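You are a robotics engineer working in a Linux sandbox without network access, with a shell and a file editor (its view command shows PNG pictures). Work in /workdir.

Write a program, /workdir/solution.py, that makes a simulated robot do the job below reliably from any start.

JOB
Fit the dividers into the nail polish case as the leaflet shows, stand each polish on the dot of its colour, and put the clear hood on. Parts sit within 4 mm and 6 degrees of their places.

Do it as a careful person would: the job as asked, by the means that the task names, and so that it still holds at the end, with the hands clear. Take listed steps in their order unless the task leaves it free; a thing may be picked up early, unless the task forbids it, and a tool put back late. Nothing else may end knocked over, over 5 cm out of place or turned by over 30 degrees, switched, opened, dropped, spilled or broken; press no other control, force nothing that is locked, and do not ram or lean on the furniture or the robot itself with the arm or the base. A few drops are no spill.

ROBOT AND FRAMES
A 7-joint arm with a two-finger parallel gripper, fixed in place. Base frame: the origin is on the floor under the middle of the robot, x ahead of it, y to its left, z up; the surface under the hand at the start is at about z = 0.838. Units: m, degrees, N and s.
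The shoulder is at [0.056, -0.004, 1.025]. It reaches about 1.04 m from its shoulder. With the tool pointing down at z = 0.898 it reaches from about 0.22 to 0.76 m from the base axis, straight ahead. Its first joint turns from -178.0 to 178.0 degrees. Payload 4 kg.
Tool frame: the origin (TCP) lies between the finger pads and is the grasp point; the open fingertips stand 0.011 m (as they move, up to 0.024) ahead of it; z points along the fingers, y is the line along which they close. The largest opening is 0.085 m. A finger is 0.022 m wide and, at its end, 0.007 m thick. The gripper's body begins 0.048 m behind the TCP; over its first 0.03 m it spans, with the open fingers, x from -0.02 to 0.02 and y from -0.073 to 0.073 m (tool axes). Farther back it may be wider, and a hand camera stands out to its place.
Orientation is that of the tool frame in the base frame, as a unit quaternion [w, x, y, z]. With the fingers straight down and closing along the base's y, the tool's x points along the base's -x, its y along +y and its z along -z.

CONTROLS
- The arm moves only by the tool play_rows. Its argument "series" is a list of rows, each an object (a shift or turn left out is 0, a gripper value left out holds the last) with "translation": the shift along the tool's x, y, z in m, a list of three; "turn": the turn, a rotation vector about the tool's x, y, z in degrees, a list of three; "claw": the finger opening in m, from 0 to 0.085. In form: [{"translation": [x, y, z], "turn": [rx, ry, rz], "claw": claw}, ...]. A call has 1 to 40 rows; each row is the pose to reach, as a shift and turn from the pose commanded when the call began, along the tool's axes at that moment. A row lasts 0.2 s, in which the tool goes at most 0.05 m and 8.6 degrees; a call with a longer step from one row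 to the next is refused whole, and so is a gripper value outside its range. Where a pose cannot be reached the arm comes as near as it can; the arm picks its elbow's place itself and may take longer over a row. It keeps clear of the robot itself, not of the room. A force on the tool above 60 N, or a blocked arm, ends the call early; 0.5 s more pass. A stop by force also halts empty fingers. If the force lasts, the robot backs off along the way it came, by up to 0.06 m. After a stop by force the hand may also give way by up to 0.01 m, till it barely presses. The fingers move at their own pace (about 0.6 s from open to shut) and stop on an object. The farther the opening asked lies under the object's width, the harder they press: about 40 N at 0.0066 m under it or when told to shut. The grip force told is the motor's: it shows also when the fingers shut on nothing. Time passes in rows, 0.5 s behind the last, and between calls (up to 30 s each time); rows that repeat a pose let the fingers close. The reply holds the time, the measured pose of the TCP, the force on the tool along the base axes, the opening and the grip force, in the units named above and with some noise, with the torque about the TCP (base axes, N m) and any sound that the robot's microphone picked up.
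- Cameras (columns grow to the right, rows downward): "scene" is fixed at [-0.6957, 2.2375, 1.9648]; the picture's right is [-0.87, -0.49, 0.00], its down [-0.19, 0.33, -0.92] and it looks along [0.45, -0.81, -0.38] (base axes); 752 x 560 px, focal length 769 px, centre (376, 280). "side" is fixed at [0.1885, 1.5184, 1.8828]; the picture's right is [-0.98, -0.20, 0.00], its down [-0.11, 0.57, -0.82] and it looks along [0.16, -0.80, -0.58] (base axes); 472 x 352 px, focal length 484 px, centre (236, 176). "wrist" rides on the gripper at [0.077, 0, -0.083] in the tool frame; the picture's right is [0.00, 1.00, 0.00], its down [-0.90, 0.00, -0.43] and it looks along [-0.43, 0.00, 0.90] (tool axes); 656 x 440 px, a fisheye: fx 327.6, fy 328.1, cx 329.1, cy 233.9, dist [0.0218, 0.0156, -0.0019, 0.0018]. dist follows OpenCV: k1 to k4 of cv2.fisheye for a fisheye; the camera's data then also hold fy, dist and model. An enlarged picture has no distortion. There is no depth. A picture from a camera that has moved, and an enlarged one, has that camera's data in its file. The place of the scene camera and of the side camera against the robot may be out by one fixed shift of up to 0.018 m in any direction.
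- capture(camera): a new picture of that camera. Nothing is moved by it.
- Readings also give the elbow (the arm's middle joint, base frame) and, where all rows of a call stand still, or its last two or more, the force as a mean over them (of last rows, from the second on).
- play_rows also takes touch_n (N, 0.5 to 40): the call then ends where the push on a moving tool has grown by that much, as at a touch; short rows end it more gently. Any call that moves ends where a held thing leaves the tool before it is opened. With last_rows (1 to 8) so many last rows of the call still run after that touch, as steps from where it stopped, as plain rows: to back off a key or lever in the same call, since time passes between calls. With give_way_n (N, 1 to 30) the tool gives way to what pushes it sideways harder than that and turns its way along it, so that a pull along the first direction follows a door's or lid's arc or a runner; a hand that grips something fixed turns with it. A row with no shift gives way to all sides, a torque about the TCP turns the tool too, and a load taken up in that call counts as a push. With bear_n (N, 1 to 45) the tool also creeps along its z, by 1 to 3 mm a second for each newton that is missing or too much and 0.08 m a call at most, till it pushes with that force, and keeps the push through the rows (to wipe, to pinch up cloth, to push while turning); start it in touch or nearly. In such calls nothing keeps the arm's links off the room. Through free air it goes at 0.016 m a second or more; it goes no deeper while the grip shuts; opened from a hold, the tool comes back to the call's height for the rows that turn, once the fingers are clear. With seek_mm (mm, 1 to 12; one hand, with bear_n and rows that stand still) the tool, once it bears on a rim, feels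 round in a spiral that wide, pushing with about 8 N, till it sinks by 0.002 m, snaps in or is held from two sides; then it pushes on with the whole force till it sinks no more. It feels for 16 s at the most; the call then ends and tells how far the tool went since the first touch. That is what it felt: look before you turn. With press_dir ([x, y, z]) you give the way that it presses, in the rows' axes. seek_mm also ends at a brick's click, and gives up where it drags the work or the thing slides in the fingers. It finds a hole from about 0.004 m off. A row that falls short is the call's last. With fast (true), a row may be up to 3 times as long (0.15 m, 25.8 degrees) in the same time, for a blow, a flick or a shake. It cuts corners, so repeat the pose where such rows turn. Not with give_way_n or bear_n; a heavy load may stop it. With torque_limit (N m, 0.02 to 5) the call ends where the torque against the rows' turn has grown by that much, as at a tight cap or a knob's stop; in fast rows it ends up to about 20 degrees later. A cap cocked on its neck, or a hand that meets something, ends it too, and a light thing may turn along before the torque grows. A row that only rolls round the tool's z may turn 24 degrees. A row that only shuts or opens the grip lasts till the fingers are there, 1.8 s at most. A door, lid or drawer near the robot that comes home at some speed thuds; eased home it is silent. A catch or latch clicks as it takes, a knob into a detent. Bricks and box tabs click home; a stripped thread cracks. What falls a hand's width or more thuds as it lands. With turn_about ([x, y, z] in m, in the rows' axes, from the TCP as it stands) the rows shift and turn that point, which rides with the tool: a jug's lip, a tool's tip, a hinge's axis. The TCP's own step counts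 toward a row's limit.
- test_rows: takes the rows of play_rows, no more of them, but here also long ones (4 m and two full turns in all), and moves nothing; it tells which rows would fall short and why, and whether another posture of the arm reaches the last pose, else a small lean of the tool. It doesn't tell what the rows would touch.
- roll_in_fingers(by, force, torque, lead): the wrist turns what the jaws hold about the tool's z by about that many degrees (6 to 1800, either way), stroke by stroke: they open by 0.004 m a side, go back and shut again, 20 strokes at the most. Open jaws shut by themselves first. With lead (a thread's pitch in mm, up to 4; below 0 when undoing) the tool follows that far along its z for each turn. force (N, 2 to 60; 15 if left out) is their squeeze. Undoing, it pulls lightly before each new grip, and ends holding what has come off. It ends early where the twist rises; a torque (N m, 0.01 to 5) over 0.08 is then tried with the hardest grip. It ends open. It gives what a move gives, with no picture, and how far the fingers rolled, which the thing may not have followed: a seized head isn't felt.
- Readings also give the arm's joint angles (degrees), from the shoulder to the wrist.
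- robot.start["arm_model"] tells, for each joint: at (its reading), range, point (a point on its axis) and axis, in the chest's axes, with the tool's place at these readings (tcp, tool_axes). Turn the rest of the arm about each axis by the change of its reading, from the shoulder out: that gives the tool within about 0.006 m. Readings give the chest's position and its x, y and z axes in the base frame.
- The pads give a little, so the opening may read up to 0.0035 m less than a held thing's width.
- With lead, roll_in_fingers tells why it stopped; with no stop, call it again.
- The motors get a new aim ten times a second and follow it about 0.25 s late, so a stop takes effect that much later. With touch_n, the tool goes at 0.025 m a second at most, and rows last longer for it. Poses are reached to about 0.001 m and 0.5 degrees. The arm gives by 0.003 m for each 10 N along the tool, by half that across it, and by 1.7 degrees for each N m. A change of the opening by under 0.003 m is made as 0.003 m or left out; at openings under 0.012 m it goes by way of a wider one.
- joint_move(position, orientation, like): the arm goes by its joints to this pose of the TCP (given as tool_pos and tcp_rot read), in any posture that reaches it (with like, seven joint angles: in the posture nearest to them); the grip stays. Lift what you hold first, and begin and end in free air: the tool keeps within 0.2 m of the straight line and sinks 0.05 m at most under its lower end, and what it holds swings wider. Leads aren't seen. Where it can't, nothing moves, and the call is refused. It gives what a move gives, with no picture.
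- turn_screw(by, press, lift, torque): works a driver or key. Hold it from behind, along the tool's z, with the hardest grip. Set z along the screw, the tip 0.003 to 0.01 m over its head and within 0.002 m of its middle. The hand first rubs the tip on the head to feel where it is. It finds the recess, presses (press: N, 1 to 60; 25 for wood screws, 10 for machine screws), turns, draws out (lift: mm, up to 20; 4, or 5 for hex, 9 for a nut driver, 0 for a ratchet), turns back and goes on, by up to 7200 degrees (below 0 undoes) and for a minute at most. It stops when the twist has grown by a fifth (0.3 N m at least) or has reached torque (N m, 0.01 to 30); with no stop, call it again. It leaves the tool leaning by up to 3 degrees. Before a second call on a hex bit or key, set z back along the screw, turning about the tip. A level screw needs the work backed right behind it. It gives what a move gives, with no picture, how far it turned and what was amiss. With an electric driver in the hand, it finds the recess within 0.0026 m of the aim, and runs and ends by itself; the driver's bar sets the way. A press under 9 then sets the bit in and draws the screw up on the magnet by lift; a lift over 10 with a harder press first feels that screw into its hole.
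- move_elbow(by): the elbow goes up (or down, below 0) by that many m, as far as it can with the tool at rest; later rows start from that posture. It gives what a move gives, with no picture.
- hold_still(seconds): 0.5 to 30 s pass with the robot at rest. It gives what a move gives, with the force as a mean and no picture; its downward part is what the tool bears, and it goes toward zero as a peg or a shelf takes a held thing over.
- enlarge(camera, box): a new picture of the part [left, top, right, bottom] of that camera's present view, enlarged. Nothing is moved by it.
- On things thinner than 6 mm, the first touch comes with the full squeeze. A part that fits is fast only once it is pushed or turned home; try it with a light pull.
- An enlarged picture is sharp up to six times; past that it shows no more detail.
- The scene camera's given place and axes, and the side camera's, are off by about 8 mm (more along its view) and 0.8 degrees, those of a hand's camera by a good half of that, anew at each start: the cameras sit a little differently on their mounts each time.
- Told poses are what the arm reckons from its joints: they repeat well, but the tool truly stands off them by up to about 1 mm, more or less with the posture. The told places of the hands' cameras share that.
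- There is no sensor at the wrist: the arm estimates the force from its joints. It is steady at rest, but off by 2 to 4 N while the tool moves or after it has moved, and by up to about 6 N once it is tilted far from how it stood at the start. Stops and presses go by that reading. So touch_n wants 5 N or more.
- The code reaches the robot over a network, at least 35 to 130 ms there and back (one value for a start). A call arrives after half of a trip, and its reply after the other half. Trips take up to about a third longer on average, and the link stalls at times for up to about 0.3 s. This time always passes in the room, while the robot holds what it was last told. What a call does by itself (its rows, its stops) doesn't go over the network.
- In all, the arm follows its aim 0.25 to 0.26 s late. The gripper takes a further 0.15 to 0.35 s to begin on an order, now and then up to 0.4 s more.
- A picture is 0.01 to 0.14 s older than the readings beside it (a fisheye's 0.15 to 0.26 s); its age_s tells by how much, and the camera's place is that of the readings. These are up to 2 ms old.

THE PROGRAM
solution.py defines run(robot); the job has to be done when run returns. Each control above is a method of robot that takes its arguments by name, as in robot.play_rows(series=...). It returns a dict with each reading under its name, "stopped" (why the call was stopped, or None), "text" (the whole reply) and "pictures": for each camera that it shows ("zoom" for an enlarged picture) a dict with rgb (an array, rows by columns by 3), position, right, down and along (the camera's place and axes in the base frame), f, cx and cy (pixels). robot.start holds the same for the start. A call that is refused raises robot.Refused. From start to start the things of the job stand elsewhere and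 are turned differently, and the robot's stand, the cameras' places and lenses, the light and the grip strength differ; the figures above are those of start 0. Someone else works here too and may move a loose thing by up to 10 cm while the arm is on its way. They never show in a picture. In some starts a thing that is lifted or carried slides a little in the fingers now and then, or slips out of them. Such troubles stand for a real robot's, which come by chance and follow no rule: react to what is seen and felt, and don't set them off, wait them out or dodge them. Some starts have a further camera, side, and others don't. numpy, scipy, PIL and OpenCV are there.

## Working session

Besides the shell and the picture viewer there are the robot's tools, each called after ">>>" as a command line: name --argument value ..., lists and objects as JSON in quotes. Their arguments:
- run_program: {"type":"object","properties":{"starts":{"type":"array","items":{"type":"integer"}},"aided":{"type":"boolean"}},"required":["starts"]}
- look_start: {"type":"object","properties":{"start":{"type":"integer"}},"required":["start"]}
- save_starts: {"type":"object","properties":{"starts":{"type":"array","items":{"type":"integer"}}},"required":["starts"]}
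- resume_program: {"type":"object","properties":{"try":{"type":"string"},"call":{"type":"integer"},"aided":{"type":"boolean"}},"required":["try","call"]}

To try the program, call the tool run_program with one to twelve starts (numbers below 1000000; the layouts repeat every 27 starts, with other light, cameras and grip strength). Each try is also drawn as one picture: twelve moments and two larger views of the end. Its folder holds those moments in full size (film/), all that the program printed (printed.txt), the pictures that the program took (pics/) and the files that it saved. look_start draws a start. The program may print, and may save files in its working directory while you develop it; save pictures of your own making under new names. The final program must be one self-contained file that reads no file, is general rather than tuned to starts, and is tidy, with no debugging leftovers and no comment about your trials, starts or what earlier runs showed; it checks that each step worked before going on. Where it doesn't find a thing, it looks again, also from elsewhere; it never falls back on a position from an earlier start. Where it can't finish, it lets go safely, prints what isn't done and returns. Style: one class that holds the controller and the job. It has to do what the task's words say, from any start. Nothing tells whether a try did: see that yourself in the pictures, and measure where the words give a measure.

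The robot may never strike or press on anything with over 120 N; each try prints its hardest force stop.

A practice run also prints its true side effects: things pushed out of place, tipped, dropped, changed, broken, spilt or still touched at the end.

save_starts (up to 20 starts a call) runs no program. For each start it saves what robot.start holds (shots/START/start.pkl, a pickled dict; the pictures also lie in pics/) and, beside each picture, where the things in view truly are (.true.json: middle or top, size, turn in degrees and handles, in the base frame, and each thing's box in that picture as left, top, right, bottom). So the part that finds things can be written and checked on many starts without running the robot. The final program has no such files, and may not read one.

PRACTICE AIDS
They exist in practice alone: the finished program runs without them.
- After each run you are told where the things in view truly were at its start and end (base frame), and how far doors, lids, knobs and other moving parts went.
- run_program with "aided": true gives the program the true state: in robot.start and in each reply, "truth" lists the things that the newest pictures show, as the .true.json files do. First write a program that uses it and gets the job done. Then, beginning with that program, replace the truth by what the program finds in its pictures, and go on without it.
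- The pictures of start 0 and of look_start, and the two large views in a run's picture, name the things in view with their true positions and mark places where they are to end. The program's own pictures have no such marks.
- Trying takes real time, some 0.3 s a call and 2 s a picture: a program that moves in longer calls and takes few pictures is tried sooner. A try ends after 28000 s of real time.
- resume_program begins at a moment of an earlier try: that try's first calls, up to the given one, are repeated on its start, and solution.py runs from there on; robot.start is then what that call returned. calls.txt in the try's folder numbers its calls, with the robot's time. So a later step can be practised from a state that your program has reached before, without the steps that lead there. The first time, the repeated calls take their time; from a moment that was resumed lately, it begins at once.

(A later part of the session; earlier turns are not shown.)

```bash
cd /workdir && wc -l src/* && cat src/f_robot.py
```

```text
   308 src/a_head.py
   262 src/b_fit.py
   329 src/c_find.py
   218 src/d_room.py
    63 src/e_arm.py
   227 src/e_plan.py
   662 src/f_robot.py
  2069 total


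# ------------------------------------------------------------------ the controller and the job

STEPS = ['grey 1', 'grey 2', 'brown 1', 'brown 2', *DOTS, 'hood']
EYE_HEIGHT = 1.27
# Where the camera goes for a survey: along the row, and away from the robot.
SURVEY = [[(x, -0.13) for x in np.linspace(-0.42, 0.42, 7)], [(x, 0.07) for x in np.linspace(0.42, -0.42, 7)]]
# Views of the case that tell the camera's error: the hand's yaw and lean, the distance, the place in the picture.
CHECKS = [(0, 20, 0.44, 15, -28), (0, 20, 0.44, 15, 28), (-90, 0, 0.25, 12, 18), (-90, 10, 0.28, 18, -8),
          (0, 15, 0.28, 18, -22), (0, 15, 0.26, 14, 22), (90, 10, 0.28, 18, 8), (90, 0, 0.25, 12, -18)]
# Shifts in mm along a part's axes, and turns in degrees, that are tried when a part doesn't go in.
FEELERS = [(0, 0, 0), (-1.2, 0, 0), (1.2, 0, 0), (0, 1.4, 0), (0, -1.4, 0), (0, 0, 1.2), (0, 0, -1.2), (-2.4, 0, 0), (2.4, 0, 0)]


class Fitter:
    """Drives the robot through the job. A step that fails raises RuntimeError."""

    def __init__(self, robot):
        self.robot = robot
        self.lens = robot.start['pictures']['wrist']
        self.mount, self.balance = np.zeros(6), np.full(3, 1 / 170)
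        self.things, self.seated, self.lost_at, self.held = {}, {}, {}, None
        self.row = self.room = self.way_out = None
        self.take(robot.start)
        self.aimed = self.tool

    # -------------------------------------------------------------- moving

    def take(self, reply):
        w, x, y, z = reply['tcp_rot']
        self.tool = pose(reply['tool_pos'], Rotation.from_quat([x, y, z, w]).as_matrix())
        self.opening, self.joints = reply['grip_width'], np.array(reply['joint angles'])
        self.last = reply  #D
        return reply.get('stopped')

    def play(self, poses, claw=None, **options):
        """Go through the poses; gives why the arm stopped early, if it did."""
        while poses:
            rows = []
            for target in poses[:40]:
                change = np.linalg.inv(self.aimed) @ target
                turn = np.degrees(turn_of(change[:3, :3]))
                rows.append({'translation': change[:3, 3].tolist(), 'turn': turn.tolist()})
                if claw is not None:
                    rows[-1]['claw'] = float(np.clip(claw, 0.0, OPEN))
                if np.linalg.norm(turn) > 150:
                    break
            stop = self.take(self.robot.play_rows(series=rows, **options))
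            if self.held and self.opening < self.held.width - 0.0035:
                name, self.held, self.aimed = self.held.name, None, self.tool
                self.lost_at[name] = self.tool[:3, 3]
                note('LOST', name, self.tool, stop)  #D
                raise RuntimeError(f'the {name} part slipped out of the fingers')
            miss = change_between(target, self.tool)
            near = np.linalg.norm(miss[:3]) < 0.006 and np.linalg.norm(miss[3:]) < np.radians(3)
            self.aimed = nudged(target, 0.25 * miss) if near and not stop else self.tool
            note('   play', len(rows), (target[:3, 3] * 1e3).round(1), 'err', ((self.tool[:3, 3] - target[:3, 3]) * 1e3).round(1), np.degrees(np.linalg.norm(miss[3:])).round(1), 'F', self.last['contact_force'], 'w', self.opening, self.last['grip_force'], 'q', self.joints.round().astype(int), stop or '', self.last.get('sound', ''))  #D
            if stop or not near:
                return stop or 'the arm fell short'
            poses = poses[len(rows):]
        return None

    def move(self, poses, claw=None, **options):
        stop = self.play(poses + poses[-1:], claw, **options)
        if stop:
            raise RuntimeError(stop)

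    def glide(self, target, step=0.02, claw=None, **options):
        self.move(straight(self.aimed, target, step), claw, **options)

    def set_fingers(self, opening):
        self.play([self.aimed] * 3, opening)

    def try_travel(self, target, claw=None):
        """Go to a pose through free space; tells whether there was a way."""
        if np.linalg.norm(change_between(self.aimed, target) * [1, 1, 1, 0.15, 0.15, 0.15]) < 0.015:
            self.glide(target, 0.01, claw)
            return True
        balls = hand_balls(np.clip(claw or 0.0, self.opening, OPEN))
        if self.held:
            carried = thing_balls(self.held.name)
            balls = np.vstack([balls, np.column_stack([carry(self.held.frame, carried[:, :3]), carried[:, 3]])])
        ease, path = plan_route(self.room, self.things, self.aimed, target, balls)
        note('  route', ease, len(path))  #D
        if ease > 0.1:
            self.move(path, claw)
        return ease > 0.1

    def travel(self, target, claw=None):
        if not self.try_travel(target, claw):
            raise RuntimeError('there is no clear way')

    def straighten(self):
        """In free air, bring the elbow back over the wrist, where the plans expect it."""
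        if abs(self.joints[2]) > 35:
            x, y, z, w = Rotation.from_matrix(self.tool[:3, :3]).as_quat()
            try:
                self.take(self.robot.joint_move(position=self.tool[:3, 3].tolist(), orientation=[w, x, y, z],
                                                like=joints_for(self.tool).tolist()))
            except self.robot.Refused:
                self.take(self.robot.move_elbow(by=0.3))
                note('   refused')  #D
            note('   straighten', self.joints.round())  #D
            self.aimed = self.tool

    def rise_over(self, place):
        """Bring the camera to a place high over the counter, if the arm reaches it."""
        tools = [tool for tool in (eye_pose(level(place, EYE_HEIGHT), 0, lean) for lean in range(20, 55, 5)) if slack(tool) > 8]
        if not tools:
            return False
        try:
            arrived = self.try_travel(tools[0], None if self.held else OPEN)
        except RuntimeError as trouble:
            note('rise_over', trouble)  #D
            if 'body' not in str(trouble) and 'fell short' not in str(trouble):
                raise
            arrived = False
        if self.tool[2, 3] > 1.1:
            self.straighten()
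        return arrived

    # -------------------------------------------------------------- seeing

    def look(self):
        return read_view(self.robot.capture(camera='wrist')['pictures']['wrist'], self.mount, self.balance, self.opening)

    def zoom(self, points):
        eye, lens = nudged(self.tool @ pose(CAMERA, CAMERA_AXES), self.mount), self.lens
        pixels = project(Record(place=eye[:3, 3], axes=eye[:3, :3], fx=lens['f'], fy=lens['fy'], cx=lens['cx'],
                                cy=lens['cy'], dist=np.array(lens['dist'])), points)
        size = np.array(lens['rgb'].shape[1::-1])
        low = np.clip(pixels.min(0) - 6, 0, size - 60)
        high = np.clip(pixels.max(0) + 6, low + 60, size)
        reply = self.robot.enlarge(camera='wrist', box=[int(v) for v in (*low, *high)])
        return read_view(reply['pictures']['zoom'], self.mount, self.balance, self.opening)
< truncated lines 209-446 >
...7, 0.07):
            tool = eye_pose(level(place - 0.04 * self.row[:3, 1] + side * self.row[:3, 0], 1.17), 0, 20)
            self.travel(tool, OPEN)
            views.append(self.zoom(carry(self.things['case'], bounds('hood', 0.005))))
        if self.find_case_again(0.5) is None:
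            self.search_case()
        for name in [name for name in self.seated if name in DOTS] or list(self.seated):
            frame = self.measure([hidden(view, self.in_front(view, name)) for view in views], name)
            self.check_seat(name, self.things['case'], frame)
            if name not in (*self.seated, *DOTS):
                self.seek(name, carry(self.things[name], MIDDLE))

    def in_front(self, view, name):
        """The case's other bottles that stand nearer to the camera."""
        distances = {other: np.linalg.norm(self.things[other][:3, 3] - view.place) for other in self.seated if other in DOTS}
        return {other: self.things[other] for other, distance in distances.items() if distance < distances[name]}

    def find_in_hand(self):
        held = self.held
        frame = self.tool @ held.frame
        fitted, score = find_held(self.zoom(carry(frame, bounds(held.name, 0.012))), held.name, frame, held.width)
        note('in hand', held.name, score, change_text(self.tool, fitted @ np.linalg.inv(frame) @ self.tool), fitted)  #D
        if score < 0.25:
            raise RuntimeError(f'the {held.name} part is not in the fingers as it should be')
        held.frame = np.linalg.inv(self.tool) @ fitted

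    # -------------------------------------------------------------- handling

    def note_bump(self):
        """Remember that the fingertips met something here."""
        for side in (-1, 1):
            tip = [0, side * (self.opening / 2 + 0.004), reach_of_tips(self.opening), 0, 0, 0]
            self.room.fixed[f'bump {len(self.room.fixed)}'] = nudged(self.tool, tip)
        note('BUMP', self.tool)  #D

    def shove(self, name):
        """Slide a fallen divider to where the fingers can get at it."""
        plan = plan_shove(self.room, self.things, name)
        if plan is None:
            raise RuntimeError(f'the fingers cannot get at the {name} part')
        note('SHOVE', name, plan.start, plan.shift.round(3), plan.ease)  #D
        self.travel(shifted(plan.start, 0.09 * UP), 0.0)
        self.glide(shifted(plan.start, 0.05 * UP), 0.01)
        if self.play(straight(self.aimed, shifted(plan.start, -0.001 * UP), 0.005), touch_n=7):
            self.note_bump()
        elif self.play(straight(self.aimed, shifted(self.aimed, plan.shift), 0.005), touch_n=10):
            self.note_bump()
        spot = carry(self.things[name], MIDDLE) + level(self.tool[:3, 3] - plan.start[:3, 3], 0.0)
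        self.glide(shifted(self.aimed, -0.004 * unit(plan.shift)))
        self.glide(shifted(self.aimed, 0.09 * UP), 0.01)
        self.seek(name, spot)

    def pick(self, plan):
        """Take a part and lift it; tells whether the plan still held when the part was seen from close by."""
        name, width, hold, rise = plan.name, plan.grasp.width, plan.pick @ plan.grasp.tool, plan.rise
        self.travel(shifted(self.things[name] @ hold, rise), width + 0.04)
        view = self.zoom(carry(self.things[name], bounds(name, 0.012)))
        frame = self.measure([view], name)
        if frame is None:
            self.seek(name, carry(self.things[name], MIDDLE))
            return False
        if width == PLATE and not has_fallen(name, frame):
            frame, _ = fit([view], frame, edge_on_cues(kind_of(name))[:2], [2.5, 0.3, 0.05, 0.2, 0.05, 0.2])
        self.things[name], target = frame, frame @ hold
        if ease_of(self.room, self.things, name, frame, target[None], rise[None], width)[0] < min(0.45, plan.ease - 0.1):
            return False
        self.way_out = shifted(target, rise)
        self.glide(shifted(target, 0.8 * rise), 0.01, width + SPARE)
        if self.play(straight(self.aimed, nudged(target, [0, 0, plan.grasp.dip, 0, 0, 0]), 0.005), touch_n=8):
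            if change_between(self.tool, target)[2] > 0.0015:
                self.note_bump()
                self.glide(self.way_out, 0.01)
                self.way_out = None
                return False
        self.set_fingers(width - 0.008)
        if not max(width - 0.005, 0.002) < self.opening < width + 0.003:
            self.set_fingers(width + SPARE)
            raise RuntimeError(f'the fingers missed the {name} part')
        slip = change_between(self.tool, target) * [1, 0, 1, 0, 1, 0]
        self.held = Record(name=name, width=width, origin=frame, frame=nudged(np.eye(4), slip) @ np.linalg.inv(plan.grasp.tool))
        del self.things[name]
        self.glide(shifted(self.aimed, 0.015 * unit(rise) + 0.005 * UP), 0.005)
        self.glide(self.way_out, 0.015)
        self.way_out = None
        return True

    def holding_over(self, goal, height):
        return shifted(goal, height * UP) @ np.linalg.inv(self.held.frame)

    def looking_at(self, goal):
        """Where the hand waits over a goal: with a divider a little back, so that its end shows against the dark floor."""
        tool = self.holding_over(goal, rise_of(self.held.name))
        return shifted(tool, -0.016 * level(tool[:3, 0], 0.0) * (self.held.width == PLATE))

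    def best_turn(self, goal):
        """The goal, turned so that the hand has the most room there with the part as it is held; or None."""
        grasp = Record(tool=np.linalg.inv(self.held.frame), width=self.held.width)
        options = best_turns(self.room, self.things, self.held.name, shifted(goal, 0.002 * UP), [grasp])
        return options[0].turn if options else None

    def lower(self, goal):
        """Lower the held part toward the goal till it touches; gives how high over it it stopped."""
        self.play(straight(self.aimed, self.holding_over(goal, -0.007), 0.002), touch_n=7)
        height = (self.tool @ self.held.frame)[2, 3] - goal[2, 3]
        note('lowered', height)  #D
        return height

    def let_go(self, frame):
        name, width = self.held.name, self.held.width
        self.things[name], self.held = frame, None
        self.set_fingers(width + SPARE)
        self.glide(shifted(self.aimed, 0.03 * UP), 0.01)
        self.glide(shifted(self.aimed, (rise_of(name) - 0.03) * UP), 0.02, width + (SPARE if name in DOTS else 0.04))

    def put_aside(self, goals):
        """Set the held part down on the counter, at the first of the goals where the hand has room."""
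        name = self.held.name
        for goal in goals:
            turn = self.best_turn(goal)
            if turn is None or not self.try_travel(self.holding_over(goal @ turn, rise_of(name))):
                continue
            self.find_in_hand()
            self.glide(self.holding_over(goal @ turn, 0.8 * rise_of(name)), 0.01)
            self.glide(self.holding_over(goal @ turn, 0.015), 0.005, touch_n=8)
            if self.lower(goal @ turn) < (0.016 if name in DOTS else 0.008):
                self.let_go(goal)
                return self.find_again(name)
            self.glide(self.holding_over(goal @ turn, rise_of(name)), 0.01)
        raise RuntimeError(f'there is no place for the {name} part')

    def line_up(self, in_doubt):
        """Bring the held part over its seat, by fresh pictures of the case and of the part; gives the seat's pose.
        A hand that leans far sees little of the case, so that any doubt is then settled from above."""
        name, searched = self.held.name, False
        for _ in range(5):
            turn = self.best_turn(self.things['case'] @ seat_of(name))
            if turn is None:
                break
            self.travel(self.looking_at(self.things['case'] @ seat_of(name) @ turn))
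            self.find_in_hand()
            if self.hand_is_upright():
                sure = self.find_case_again(0.35 if searched else 0.5) is not None
            else:
                sure = searched or not in_doubt and self.find_case_again(0.4) is not None
            if not sure:
                self.search_case()
                searched = True
                continue
            goal = self.things['case'] @ seat_of(name) @ turn
            miss = change_between(self.aimed, self.looking_at(goal))
            if np.linalg.norm(miss[:3]) < 0.004 and np.linalg.norm(miss[3:]) < np.radians(3):
                return goal
        raise RuntimeError(f'the {name} part cannot be brought over its place')

    def put_in(self):
        name, blocked = self.held.name, 0
        for _ in FEELERS:
            x, y, turn = FEELERS[blocked]
            goal = nudged(self.line_up(blocked > 0), [x / 1000, y / 1000, 0, 0, 0, np.radians(turn)])
            self.glide(self.holding_over(goal, 0.93 * rise_of(name)), 0.01)
            self.play(straight(self.aimed, self.holding_over(goal, WALL + 0.006), 0.005), touch_n=8)
            height = self.lower(goal)
            if -0.0055 < height < 0.012:
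                break
            blocked += height > 0
            self.held.frame = np.linalg.inv(self.tool) @ shifted(self.tool @ self.held.frame, max(-height, 0.0) * UP)
            self.glide(self.holding_over(goal, rise_of(name)), 0.01)
        else:
            raise RuntimeError(f'the {name} part does not go in')
        self.let_go(self.things['case'] @ seat_of(name))
        self.seated[name] = seat_of(name)
        if kind_of(name) in LENGTH:
            return self.review()
        case = self.find_case_again()
        if case is None:
            self.search_case()
            case = self.things['case']
        self.check_seat(name, case, self.find_again(name))

    def check_seat(self, name, case, frame):
        """Strike a part off the list if it is not seen close enough to its place in the case."""
        miss = 1.0 if frame is None else np.linalg.norm(change_between(case @ seat_of(name), frame)[:3])
        note('SEAT', name, miss * 1e3)  #D
        if miss > 0.003:
            del self.seated[name]
            self.things[name] = self.things[name] if frame is None else frame

    def next_move(self, name):
        """The plan that seats a part, or that first moves it, or a part in its way, to a better place.
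        Of two like dividers, either may go in first."""
        seats = {other: self.things['case'] @ seat_of(other) for other in STEPS if kind_of(other) == kind_of(name)}
        plan = plan_way(self.room, self.things, name, seats[name])
        distances = {other: distance_to(other, frame, self.things[name][:3, 3] + 0.015 * UP) for other, frame in self.things.items()
                     if other not in (name, 'case', *self.seated) and not has_fallen(other, frame)}
        for other in sorted(distances, key=distances.get):
            if ease_in(plan) > (TIGHT if has_fallen(name, self.things[name]) and other not in seats else 0.7) or distances[other] > 0.1:
                continue
            rest = {key: frame for key, frame in self.things.items() if key != other}
            if ease_in(plan_way(self.room, rest, name, seats[name])) > ease_in(plan) + 0.25:
                aside = plan_way(self.room, self.things, other, seats.get(other))
                plan = aside if ease_in(aside) > ease_in(plan) + 0.1 else plan
        if plan:
            plan.seats = plan.goal is seats.get(plan.name)
            note('PLAN', plan.name, 'seat' if plan.seats else plan.goal, plan_text(plan, self.things), plan.rise.round(3))  #D
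        return plan

    def do_step(self, name):
        for _ in range(10):
            if name not in self.things:
                raise RuntimeError(f'the {name} part is not in sight')
            if name in self.seated:
                return
            plan = self.next_move(name)
            if plan is None and has_fallen(name, self.things[name]):
                self.shove(name)
            elif plan is None:
                raise RuntimeError(f'the hand has no room to take the {name} part')
            elif self.pick(plan):
                self.put_in() if plan.seats else self.put_aside([plan.goal])
        raise RuntimeError(f'the {name} part could not be fitted')

    def uncover_case(self):
        """Take off a hood that lies on the case without closing it, and look afresh."""
        for _ in range(4):
            plan = plan_way(self.room, self.things, 'hood', None)
            if plan is None:
                break
            note('UNCOVER', plan.goal, plan_text(plan, self.things))  #D
            if self.pick(plan):
                self.put_aside([plan.goal])
                return self.survey()
        raise RuntimeError('the hand has no room to take the hood off')

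    def back_off(self):
        """After trouble: draw the hand out, and set down what the fingers still hold."""
        above = shifted(self.aimed, np.clip(1.07 - self.aimed[2, 3], 0.0, 0.1) * UP)
        self.play(straight(self.aimed, above if self.way_out is None else self.way_out, 0.01))
        self.way_out = None
        if self.held:
            name = self.held.name
            goals = resting_places(self.room, {**self.things, name: self.held.origin}, name)
            self.put_aside([self.held.origin] + [goal for goal, _ in goals])

    def give_up(self):
        """Leave the hand empty and clear. A part that finds no place is set down on whatever is under it."""
        with suppress(Exception):
            self.back_off()
        if self.held:
            with suppress(Exception):
                self.play(straight(self.aimed, pose(level(self.aimed[:3, 3], COUNTER), self.aimed[:3, :3]), 0.004), touch_n=6)
                self.let_go(self.tool @ self.held.frame)

    def assemble(self):
        if self.row is None:
            self.find_work()
        self.survey()
        if len(self.seated) == len(STEPS) - 1:
            self.count_if_seated('hood')
        if 'hood' in self.seated:
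            return
        if self.case_is_covered():
            self.uncover_case()
        for name in STEPS[:-1]:
            self.do_step(name)
        self.review()
        for name in STEPS:
            self.do_step(name)

    def work(self):
        """Do the job; after trouble, look afresh and go on, as long as that leads anywhere."""
        setbacks = Counter()
        while setbacks[len(self.seated)] < 5:
            try:
                if setbacks:
                    self.back_off()
                self.assemble()
                print('The case is assembled.')
                return
            except Exception as trouble:
                print(f'Trouble: {trouble}')
                note('TROUBLE', trouble, '' if type(trouble) is RuntimeError else __import__('traceback').format_exc())  #D
                self.look()  #D
                setbacks[len(self.seated)] += 1
        self.give_up()
        print('Not done:', ', '.join(name for name in STEPS if name not in self.seated) or 'the last check')


def run(robot):
    Fitter(robot).work()
```

```bash
cd /workdir && sed -n 135,380p src/f_robot.py
```

```text
        reply = self.robot.enlarge(camera='wrist', box=[int(v) for v in (*low, *high)])
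        return read_view(reply['pictures']['zoom'], self.mount, self.balance, self.opening)

    def look_for_case(self, place, reach):
        """Look down from a place, set the colours by the pale counter, and give the case's score and pose, and the picture."""
        if not self.rise_over(place):
            return 0.0, None, None
        picture = self.robot.capture(camera='wrist')['pictures']['wrist']
        self.balance = 1 / np.median(picture['rgb'][picture['rgb'].min(-1) > 90], 0)
        view = read_view(picture, self.mount, self.balance, self.opening)
        return *find_case([view], place + 0.1 * unit(place - SHOULDER), reach)[0], picture

    def find_work(self):
        """Find the case, and learn from it how the camera sits on the hand."""
        angles = np.linspace(0, -azimuth(self.tool[:3, 3]), 20)
        self.move([flat_pose(0, 0, 0, angle) @ self.aimed for angle in angles], OPEN)
        self.glide(pose(level(self.tool[:3, 3], EYE_HEIGHT - 0.09), self.tool[:3, :3]), 0.04)
        self.glide(nudged(self.aimed, [0, 0, 0, 0, 0, np.radians(self.joints[6])]))
        for angle in np.radians([0, 45, -45, 90, -90]):
            score, case, _ = self.look_for_case(SHOULDER + 0.42 * heading(angle), 0.35)
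            note('case', np.degrees(angle), score, case)  #D
            if score > 0.5:
                break
        else:
            raise RuntimeError('the case is not in sight')
        score, case, overview = self.look_for_case(case[:3, 3] - 0.1 * unit(level(case[:3, 3] - SHOULDER, 0)), 0.15)
        if score < 0.5:
            raise RuntimeError('the case is not where it was seen')
        views = []
        for yaw, lean, distance, up, side in CHECKS:
            axes = hand_axes(azimuth(case[:3, 3] - SHOULDER) + np.radians(yaw), np.radians(lean))
            ray = axes @ Rotation.from_euler('yx', [up, side], degrees=True).apply(CAMERA_AXES[:, 2])
            tool = pose(case[:3, 3] - distance * ray - axes @ CAMERA, axes)
            if slack(tool) > 3:
                self.move(swung(self.aimed, tool))
                views.append(self.zoom(carry(case, bounds('case'))))
        self.glide(shifted(self.aimed, 0.14 * UP), 0.04)
        found = calibrate(views, case, self.mount)
        if found is None:
            raise RuntimeError('the views of the case disagree')
        self.mount, self.things['case'] = found
        if self.balance.min() < 1 / 235:
            self.balance = balance_by_floor(views, found[1])
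        self.row = find_row([read_view(overview, self.mount, self.balance, OPEN)], found[1])
        note('mount', (self.mount[:3] * 1e3).round(2), np.degrees(self.mount[3:]).round(2), found[1], 'row', self.row)  #D

    def inspect(self, spot, reach):
        """Enlarged views of a spot from several sides."""
        x, y, _ = carry(np.linalg.inv(self.row), spot)
        eyes = np.clip([[x - 0.11, y - 0.1, 0], [x + 0.11, y - 0.1, 0], [x, y + 0.03, 0]], [-0.5, -0.14, 0], [0.5, 0.07, 0])
        box = level(spot, FLOOR) + corners((-reach, reach), (-reach, reach), (0, 0.05))
        return [self.zoom(box) for eye in carry(self.row, eyes) if self.rise_over(eye)]

    def on_counter(self, frame):
        x, y, _ = carry(np.linalg.inv(self.row), frame[:3, 3])
        return abs(x) < 0.62 and -0.36 < y < 0.3

    def find_bottle(self, views, colour, least=0.22):
        found = [item for item in find_polish(views, colour, self.row[:3, 3], 0.6, self.things) if self.on_counter(item[1])]
        for score, frame in found[:6]:
            note('candidate', colour, score, frame)  #D
            if score > 0.05 and (score < 0.3 or colour == 'white'):
                spot = carry(frame, 0.03 * UP)
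                close = self.inspect(spot, 0.06)
                score, frame = polish_at(close, colour, carry(frame, MIDDLE), COUNTER + 0.004) if close else (0.0, None)
                note('  inspected', score, frame)  #D
            if score > least:
                self.things[colour] = settled(colour, frame)
                return

    def find_near(self, name, spot, reach=0.09):
        """Look closely for a part that may lie any way round near a spot; tells whether it is there."""
        close = self.inspect(spot, 0.1)
        score, frame = find_fallen(close, kind_of(name), spot, reach, self.things) if close else (0.0, None)
        note('near', name, spot.round(3), score, frame)  #D
        if score < 0.26:
            return False
        self.things[name] = settled(kind_of(name), frame)
        self.count_if_seated(name)
        return True

    def count_if_seated(self, name):
        frame, seat = self.things[name], self.things['case'] @ seat_of(name)
        if np.linalg.norm((seat - frame)[:3, 3]) < 0.0035 and tilt_of(frame) < 2.5:
            self.things[name], self.seated[name] = seat, seat_of(name)

    def seek(self, name, spot):
        """Find a part anew that has left its known place for somewhere near the spot."""
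        del self.things[name]
        if name == 'hood' or not self.find_near(name, spot):
            raise RuntimeError(f'the {name} part is not where it should be')

    def find_stray(self, views, name):
        """Look for a part that is not where such parts rest: wherever the views hint at it,
        where it left the fingers, in the case and in the rack."""
        found = [find_fallen(nearest_views(views, centre, 5), kind_of(name), centre, 0.2, self.things, 10)
                 for centre in carry(self.row, corners((-0.3, 0.0, 0.3), (-0.06,), (0.0,))) if nearest_views(views, centre, 5)]
        note('stray', name, [(round(float(score), 2), frame[:3, 3].round(3)) for score, frame in found])  #D
        score, frame = ranked(found)[0]
        spots = [carry(frame, MIDDLE) if score > 0.08 else None, self.lost_at.get(name),
                 self.things['case'][:3, 3], carry(self.row, np.array([0.17, 0.0, 0.0]))]
        any(self.find_near(name, spot) for spot in spots if spot is not None)

    def find_spare_dividers(self, views, kind):
        """Find the dividers of a kind that stand ready. One that doesn't is left the earlier turn."""
        def in_rack(frame):
            return self.room is None or any(np.linalg.norm((frame - slot)[:2, 3]) < 0.005 for slot in self.room.fixed.values())

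        missing = [name for name in (f'{kind} 2', f'{kind} 1') if name not in self.things]
        if missing:
            centre = carry(self.row, np.array([0.22, 0.0, 0.0]))
            found = [(score, frame) for score, frame in find_dividers(views, kind, centre, 0.25, 8)
                     if all(distance_to(name, place, frame[:3, 3] + 0.02 * UP) > 0.01 for name, place in self.things.items())]
            note(kind, [round(float(score), 2) for score, _ in found])  #D
            frames = [frame for score, frame in found if score > (0.3 if in_rack(frame) else 0.6)][:len(missing)]
            for name, frame in zip(missing, sorted(frames, key=lambda frame: -np.linalg.norm((frame - self.row)[:3, 3]))):
                if self.room is None or not self.find_near(name, carry(frame, MIDDLE), 0.02):
                    self.things[name] = frame

    def still_stands(self, views, name):
        """Whether a spare divider is seen upright where it was."""
        frame = self.things[name]
        if kind_of(name) not in LENGTH or has_fallen(name, frame):
            return False
        seen, support = fit(nearest_views(views, frame[:3, 3], 3), frame, cues_of(kind_of(name)), [4, 3, 0.5, 2, 0.1, 2])
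        return support > 0.55 and np.linalg.norm(change_between(frame, seen)[:3]) < 0.003

    def search_hood(self, views):
        """Find the hood. Unless the views show it plainly where it was left, look closely: it may lean on something."""
        self.seated.pop('hood', None)
        known = self.things.pop('hood', None)
        for score, frame in find_hood(views, self.row[:3, 3], 0.55)[:3]:
            note('hood', score, frame)  #D
            undisturbed = self.room is None or known is not None and np.linalg.norm((known - frame)[:3, 3]) < 0.005
            if score < 0.26 or not undisturbed:
                close = self.inspect(frame[:3, 3], 0.12)
                score, frame = find_leaning_hood(close, frame) if close else (0.0, None)
                note('  leaning hood', score, frame)  #D
                if score < 0.42:
                    continue
            self.things['hood'] = frame
            return
        raise RuntimeError('the hood is not in sight')

    def case_is_covered(self):
        points = carry(self.things['hood'], thing_balls('hood')[:, :3])
        return np.all(abs(carry(np.linalg.inv(self.things['case']), points)[:, :2]) < RIM - PLATE, 1).any()

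    def survey(self):
        """Look over the counter: where each part is, and which space is free."""
        views = []
        for eyes in SURVEY:
            views += [self.look() for x, y in eyes if self.rise_over(carry(self.row, np.array([x, y, 0.0])))]
            if self.room is None:
                self.row = find_row(views, self.things['case'])
        mark_ground(views, self.row)
        self.search_hood(views)
        if self.case_is_covered():
            with suppress(RuntimeError):
                self.search_case()
        elif self.room is not None:
            self.search_case()
            self.review()
        self.things = {name: frame for name, frame in self.things.items()
                       if name in ('case', 'hood', *self.seated) or self.still_stands(views, name)}
        for kind in LENGTH:
            self.find_spare_dividers(views, kind)
        for colour in DOTS:
            if colour not in self.things:
                self.find_bottle(views, colour)
        for name in [name for name in STEPS[:-1] if name not in self.things][:4]:
            self.find_stray(views, name)
        for colour in ('white', 'orange'):
            if colour not in self.things:
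                self.find_bottle(views, colour, 0.14)
        if self.room is None:
            self.room = new_room(self.row)
            self.room.fixed = {f'rack {name}': self.things[name] for name in STEPS[:4] if name in self.things}
        self.room.fixed = {name: frame for name, frame in self.room.fixed.items() if kind_of(name) == 'rack'}
        carve(self.room, views, self.things)
        dump('room.pk', (self.room, self.things, self.row, self.mount, self.balance, Rec.n))  #D

    def measure(self, views, name):
        """The pose of a resting part, if the views show it about where it should be."""
        kind, frame = kind_of(name), self.things[name]
        fitted, support = fit(views, frame, cues_of(kind), doubt_about(name, frame))
        colour = likeness(views, fitted, name) if name in DOTS else 1.0
        note('again', name, support, colour, change_text(frame, fitted), fitted)  #D
        pale = name == 'white' and distance_to('case', self.things['case'], carry(frame, MIDDLE)) < 0.025
        least = 0.55 if kind in LENGTH and not has_fallen(name, frame) else 0.32
        return fitted if support > least and colour > (0.05 if pale else 0.22) else None

    def find_again(self, name):
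        """Measure a resting part from where the hand is now."""
        fitted = self.measure([self.zoom(carry(self.things[name], bounds(name, 0.012)))], name)
        if fitted is None:
            raise RuntimeError(f'the {name} part is not where it should be')
        self.things[name] = fitted
        return fitted

    def set_case(self, frame):
        self.things['case'] = frame
        self.things.update({name: frame @ seat for name, seat in self.seated.items()})

    def uncovered(self, view):
        return hidden(view, {self.held.name: self.tool @ self.held.frame}) if self.held and self.held.name != 'hood' else view

    def hand_is_upright(self):
        return tilt_of(self.tool) > 145

    def find_case_again(self, least=0.35, frame=None):
        """The case as it is seen from where the hand is now, if it is about where it was, or at the given pose."""
        frame = self.things['case'] if frame is None else frame
        view = hidden(self.uncovered(self.zoom(carry(frame, bounds('case')))),
                      {name: frame @ seat for name, seat in self.seated.items() if name != 'hood'})
        fitted, support = fit([view], frame, cues_of('case'), [1.5, 1.5, 0.01, 0.01, 0.01, 1])
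        note('case again', support, change_text(frame, fitted), fitted)  #D
        if support < least or np.linalg.norm(fitted[:3, 3] - frame[:3, 3]) > 0.0035:
            return None
        if self.hand_is_upright():
            self.set_case(fitted)
        return fitted

    def search_case(self):
        """Find the case anew from high above, and from both sides, as a held part hides what lies straight ahead."""
        place, views = self.things['case'][:3, 3], []
        for side in (0.12, -0.12, 0.0, 0.2, -0.2):
            if self.rise_over(place - 0.1 * self.row[:3, 1] + side * self.row[:3, 0]):
                views.append(self.uncovered(self.look()))
                score, frame = find_case(views, place, 0.16, self.seated)[0] if len(views) > 1 else (0.0, None)
                note('search case', score, frame)  #D
                if score > 0.25 and self.find_case_again(0.33, frame) is not None:
                    return
        raise RuntimeError('the case is not in sight')

    def review(self):
        """Look at the bottles in the case, or before those at the dividers, from two sides,
        and strike those that are not in their places off the list."""
        views, place = [], self.things['case'][:3, 3]
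        for side in (-0.07, 0.07):
            tool = eye_pose(level(place - 0.04 * self.row[:3, 1] + side * self.row[:3, 0], 1.17), 0, 20)
            self.travel(tool, OPEN)
            views.append(self.zoom(carry(self.things['case'], bounds('hood', 0.005))))
        if self.find_case_again(0.5) is None:
            self.search_case()
        for name in [name for name in self.seated if name in DOTS] or list(self.seated):
```

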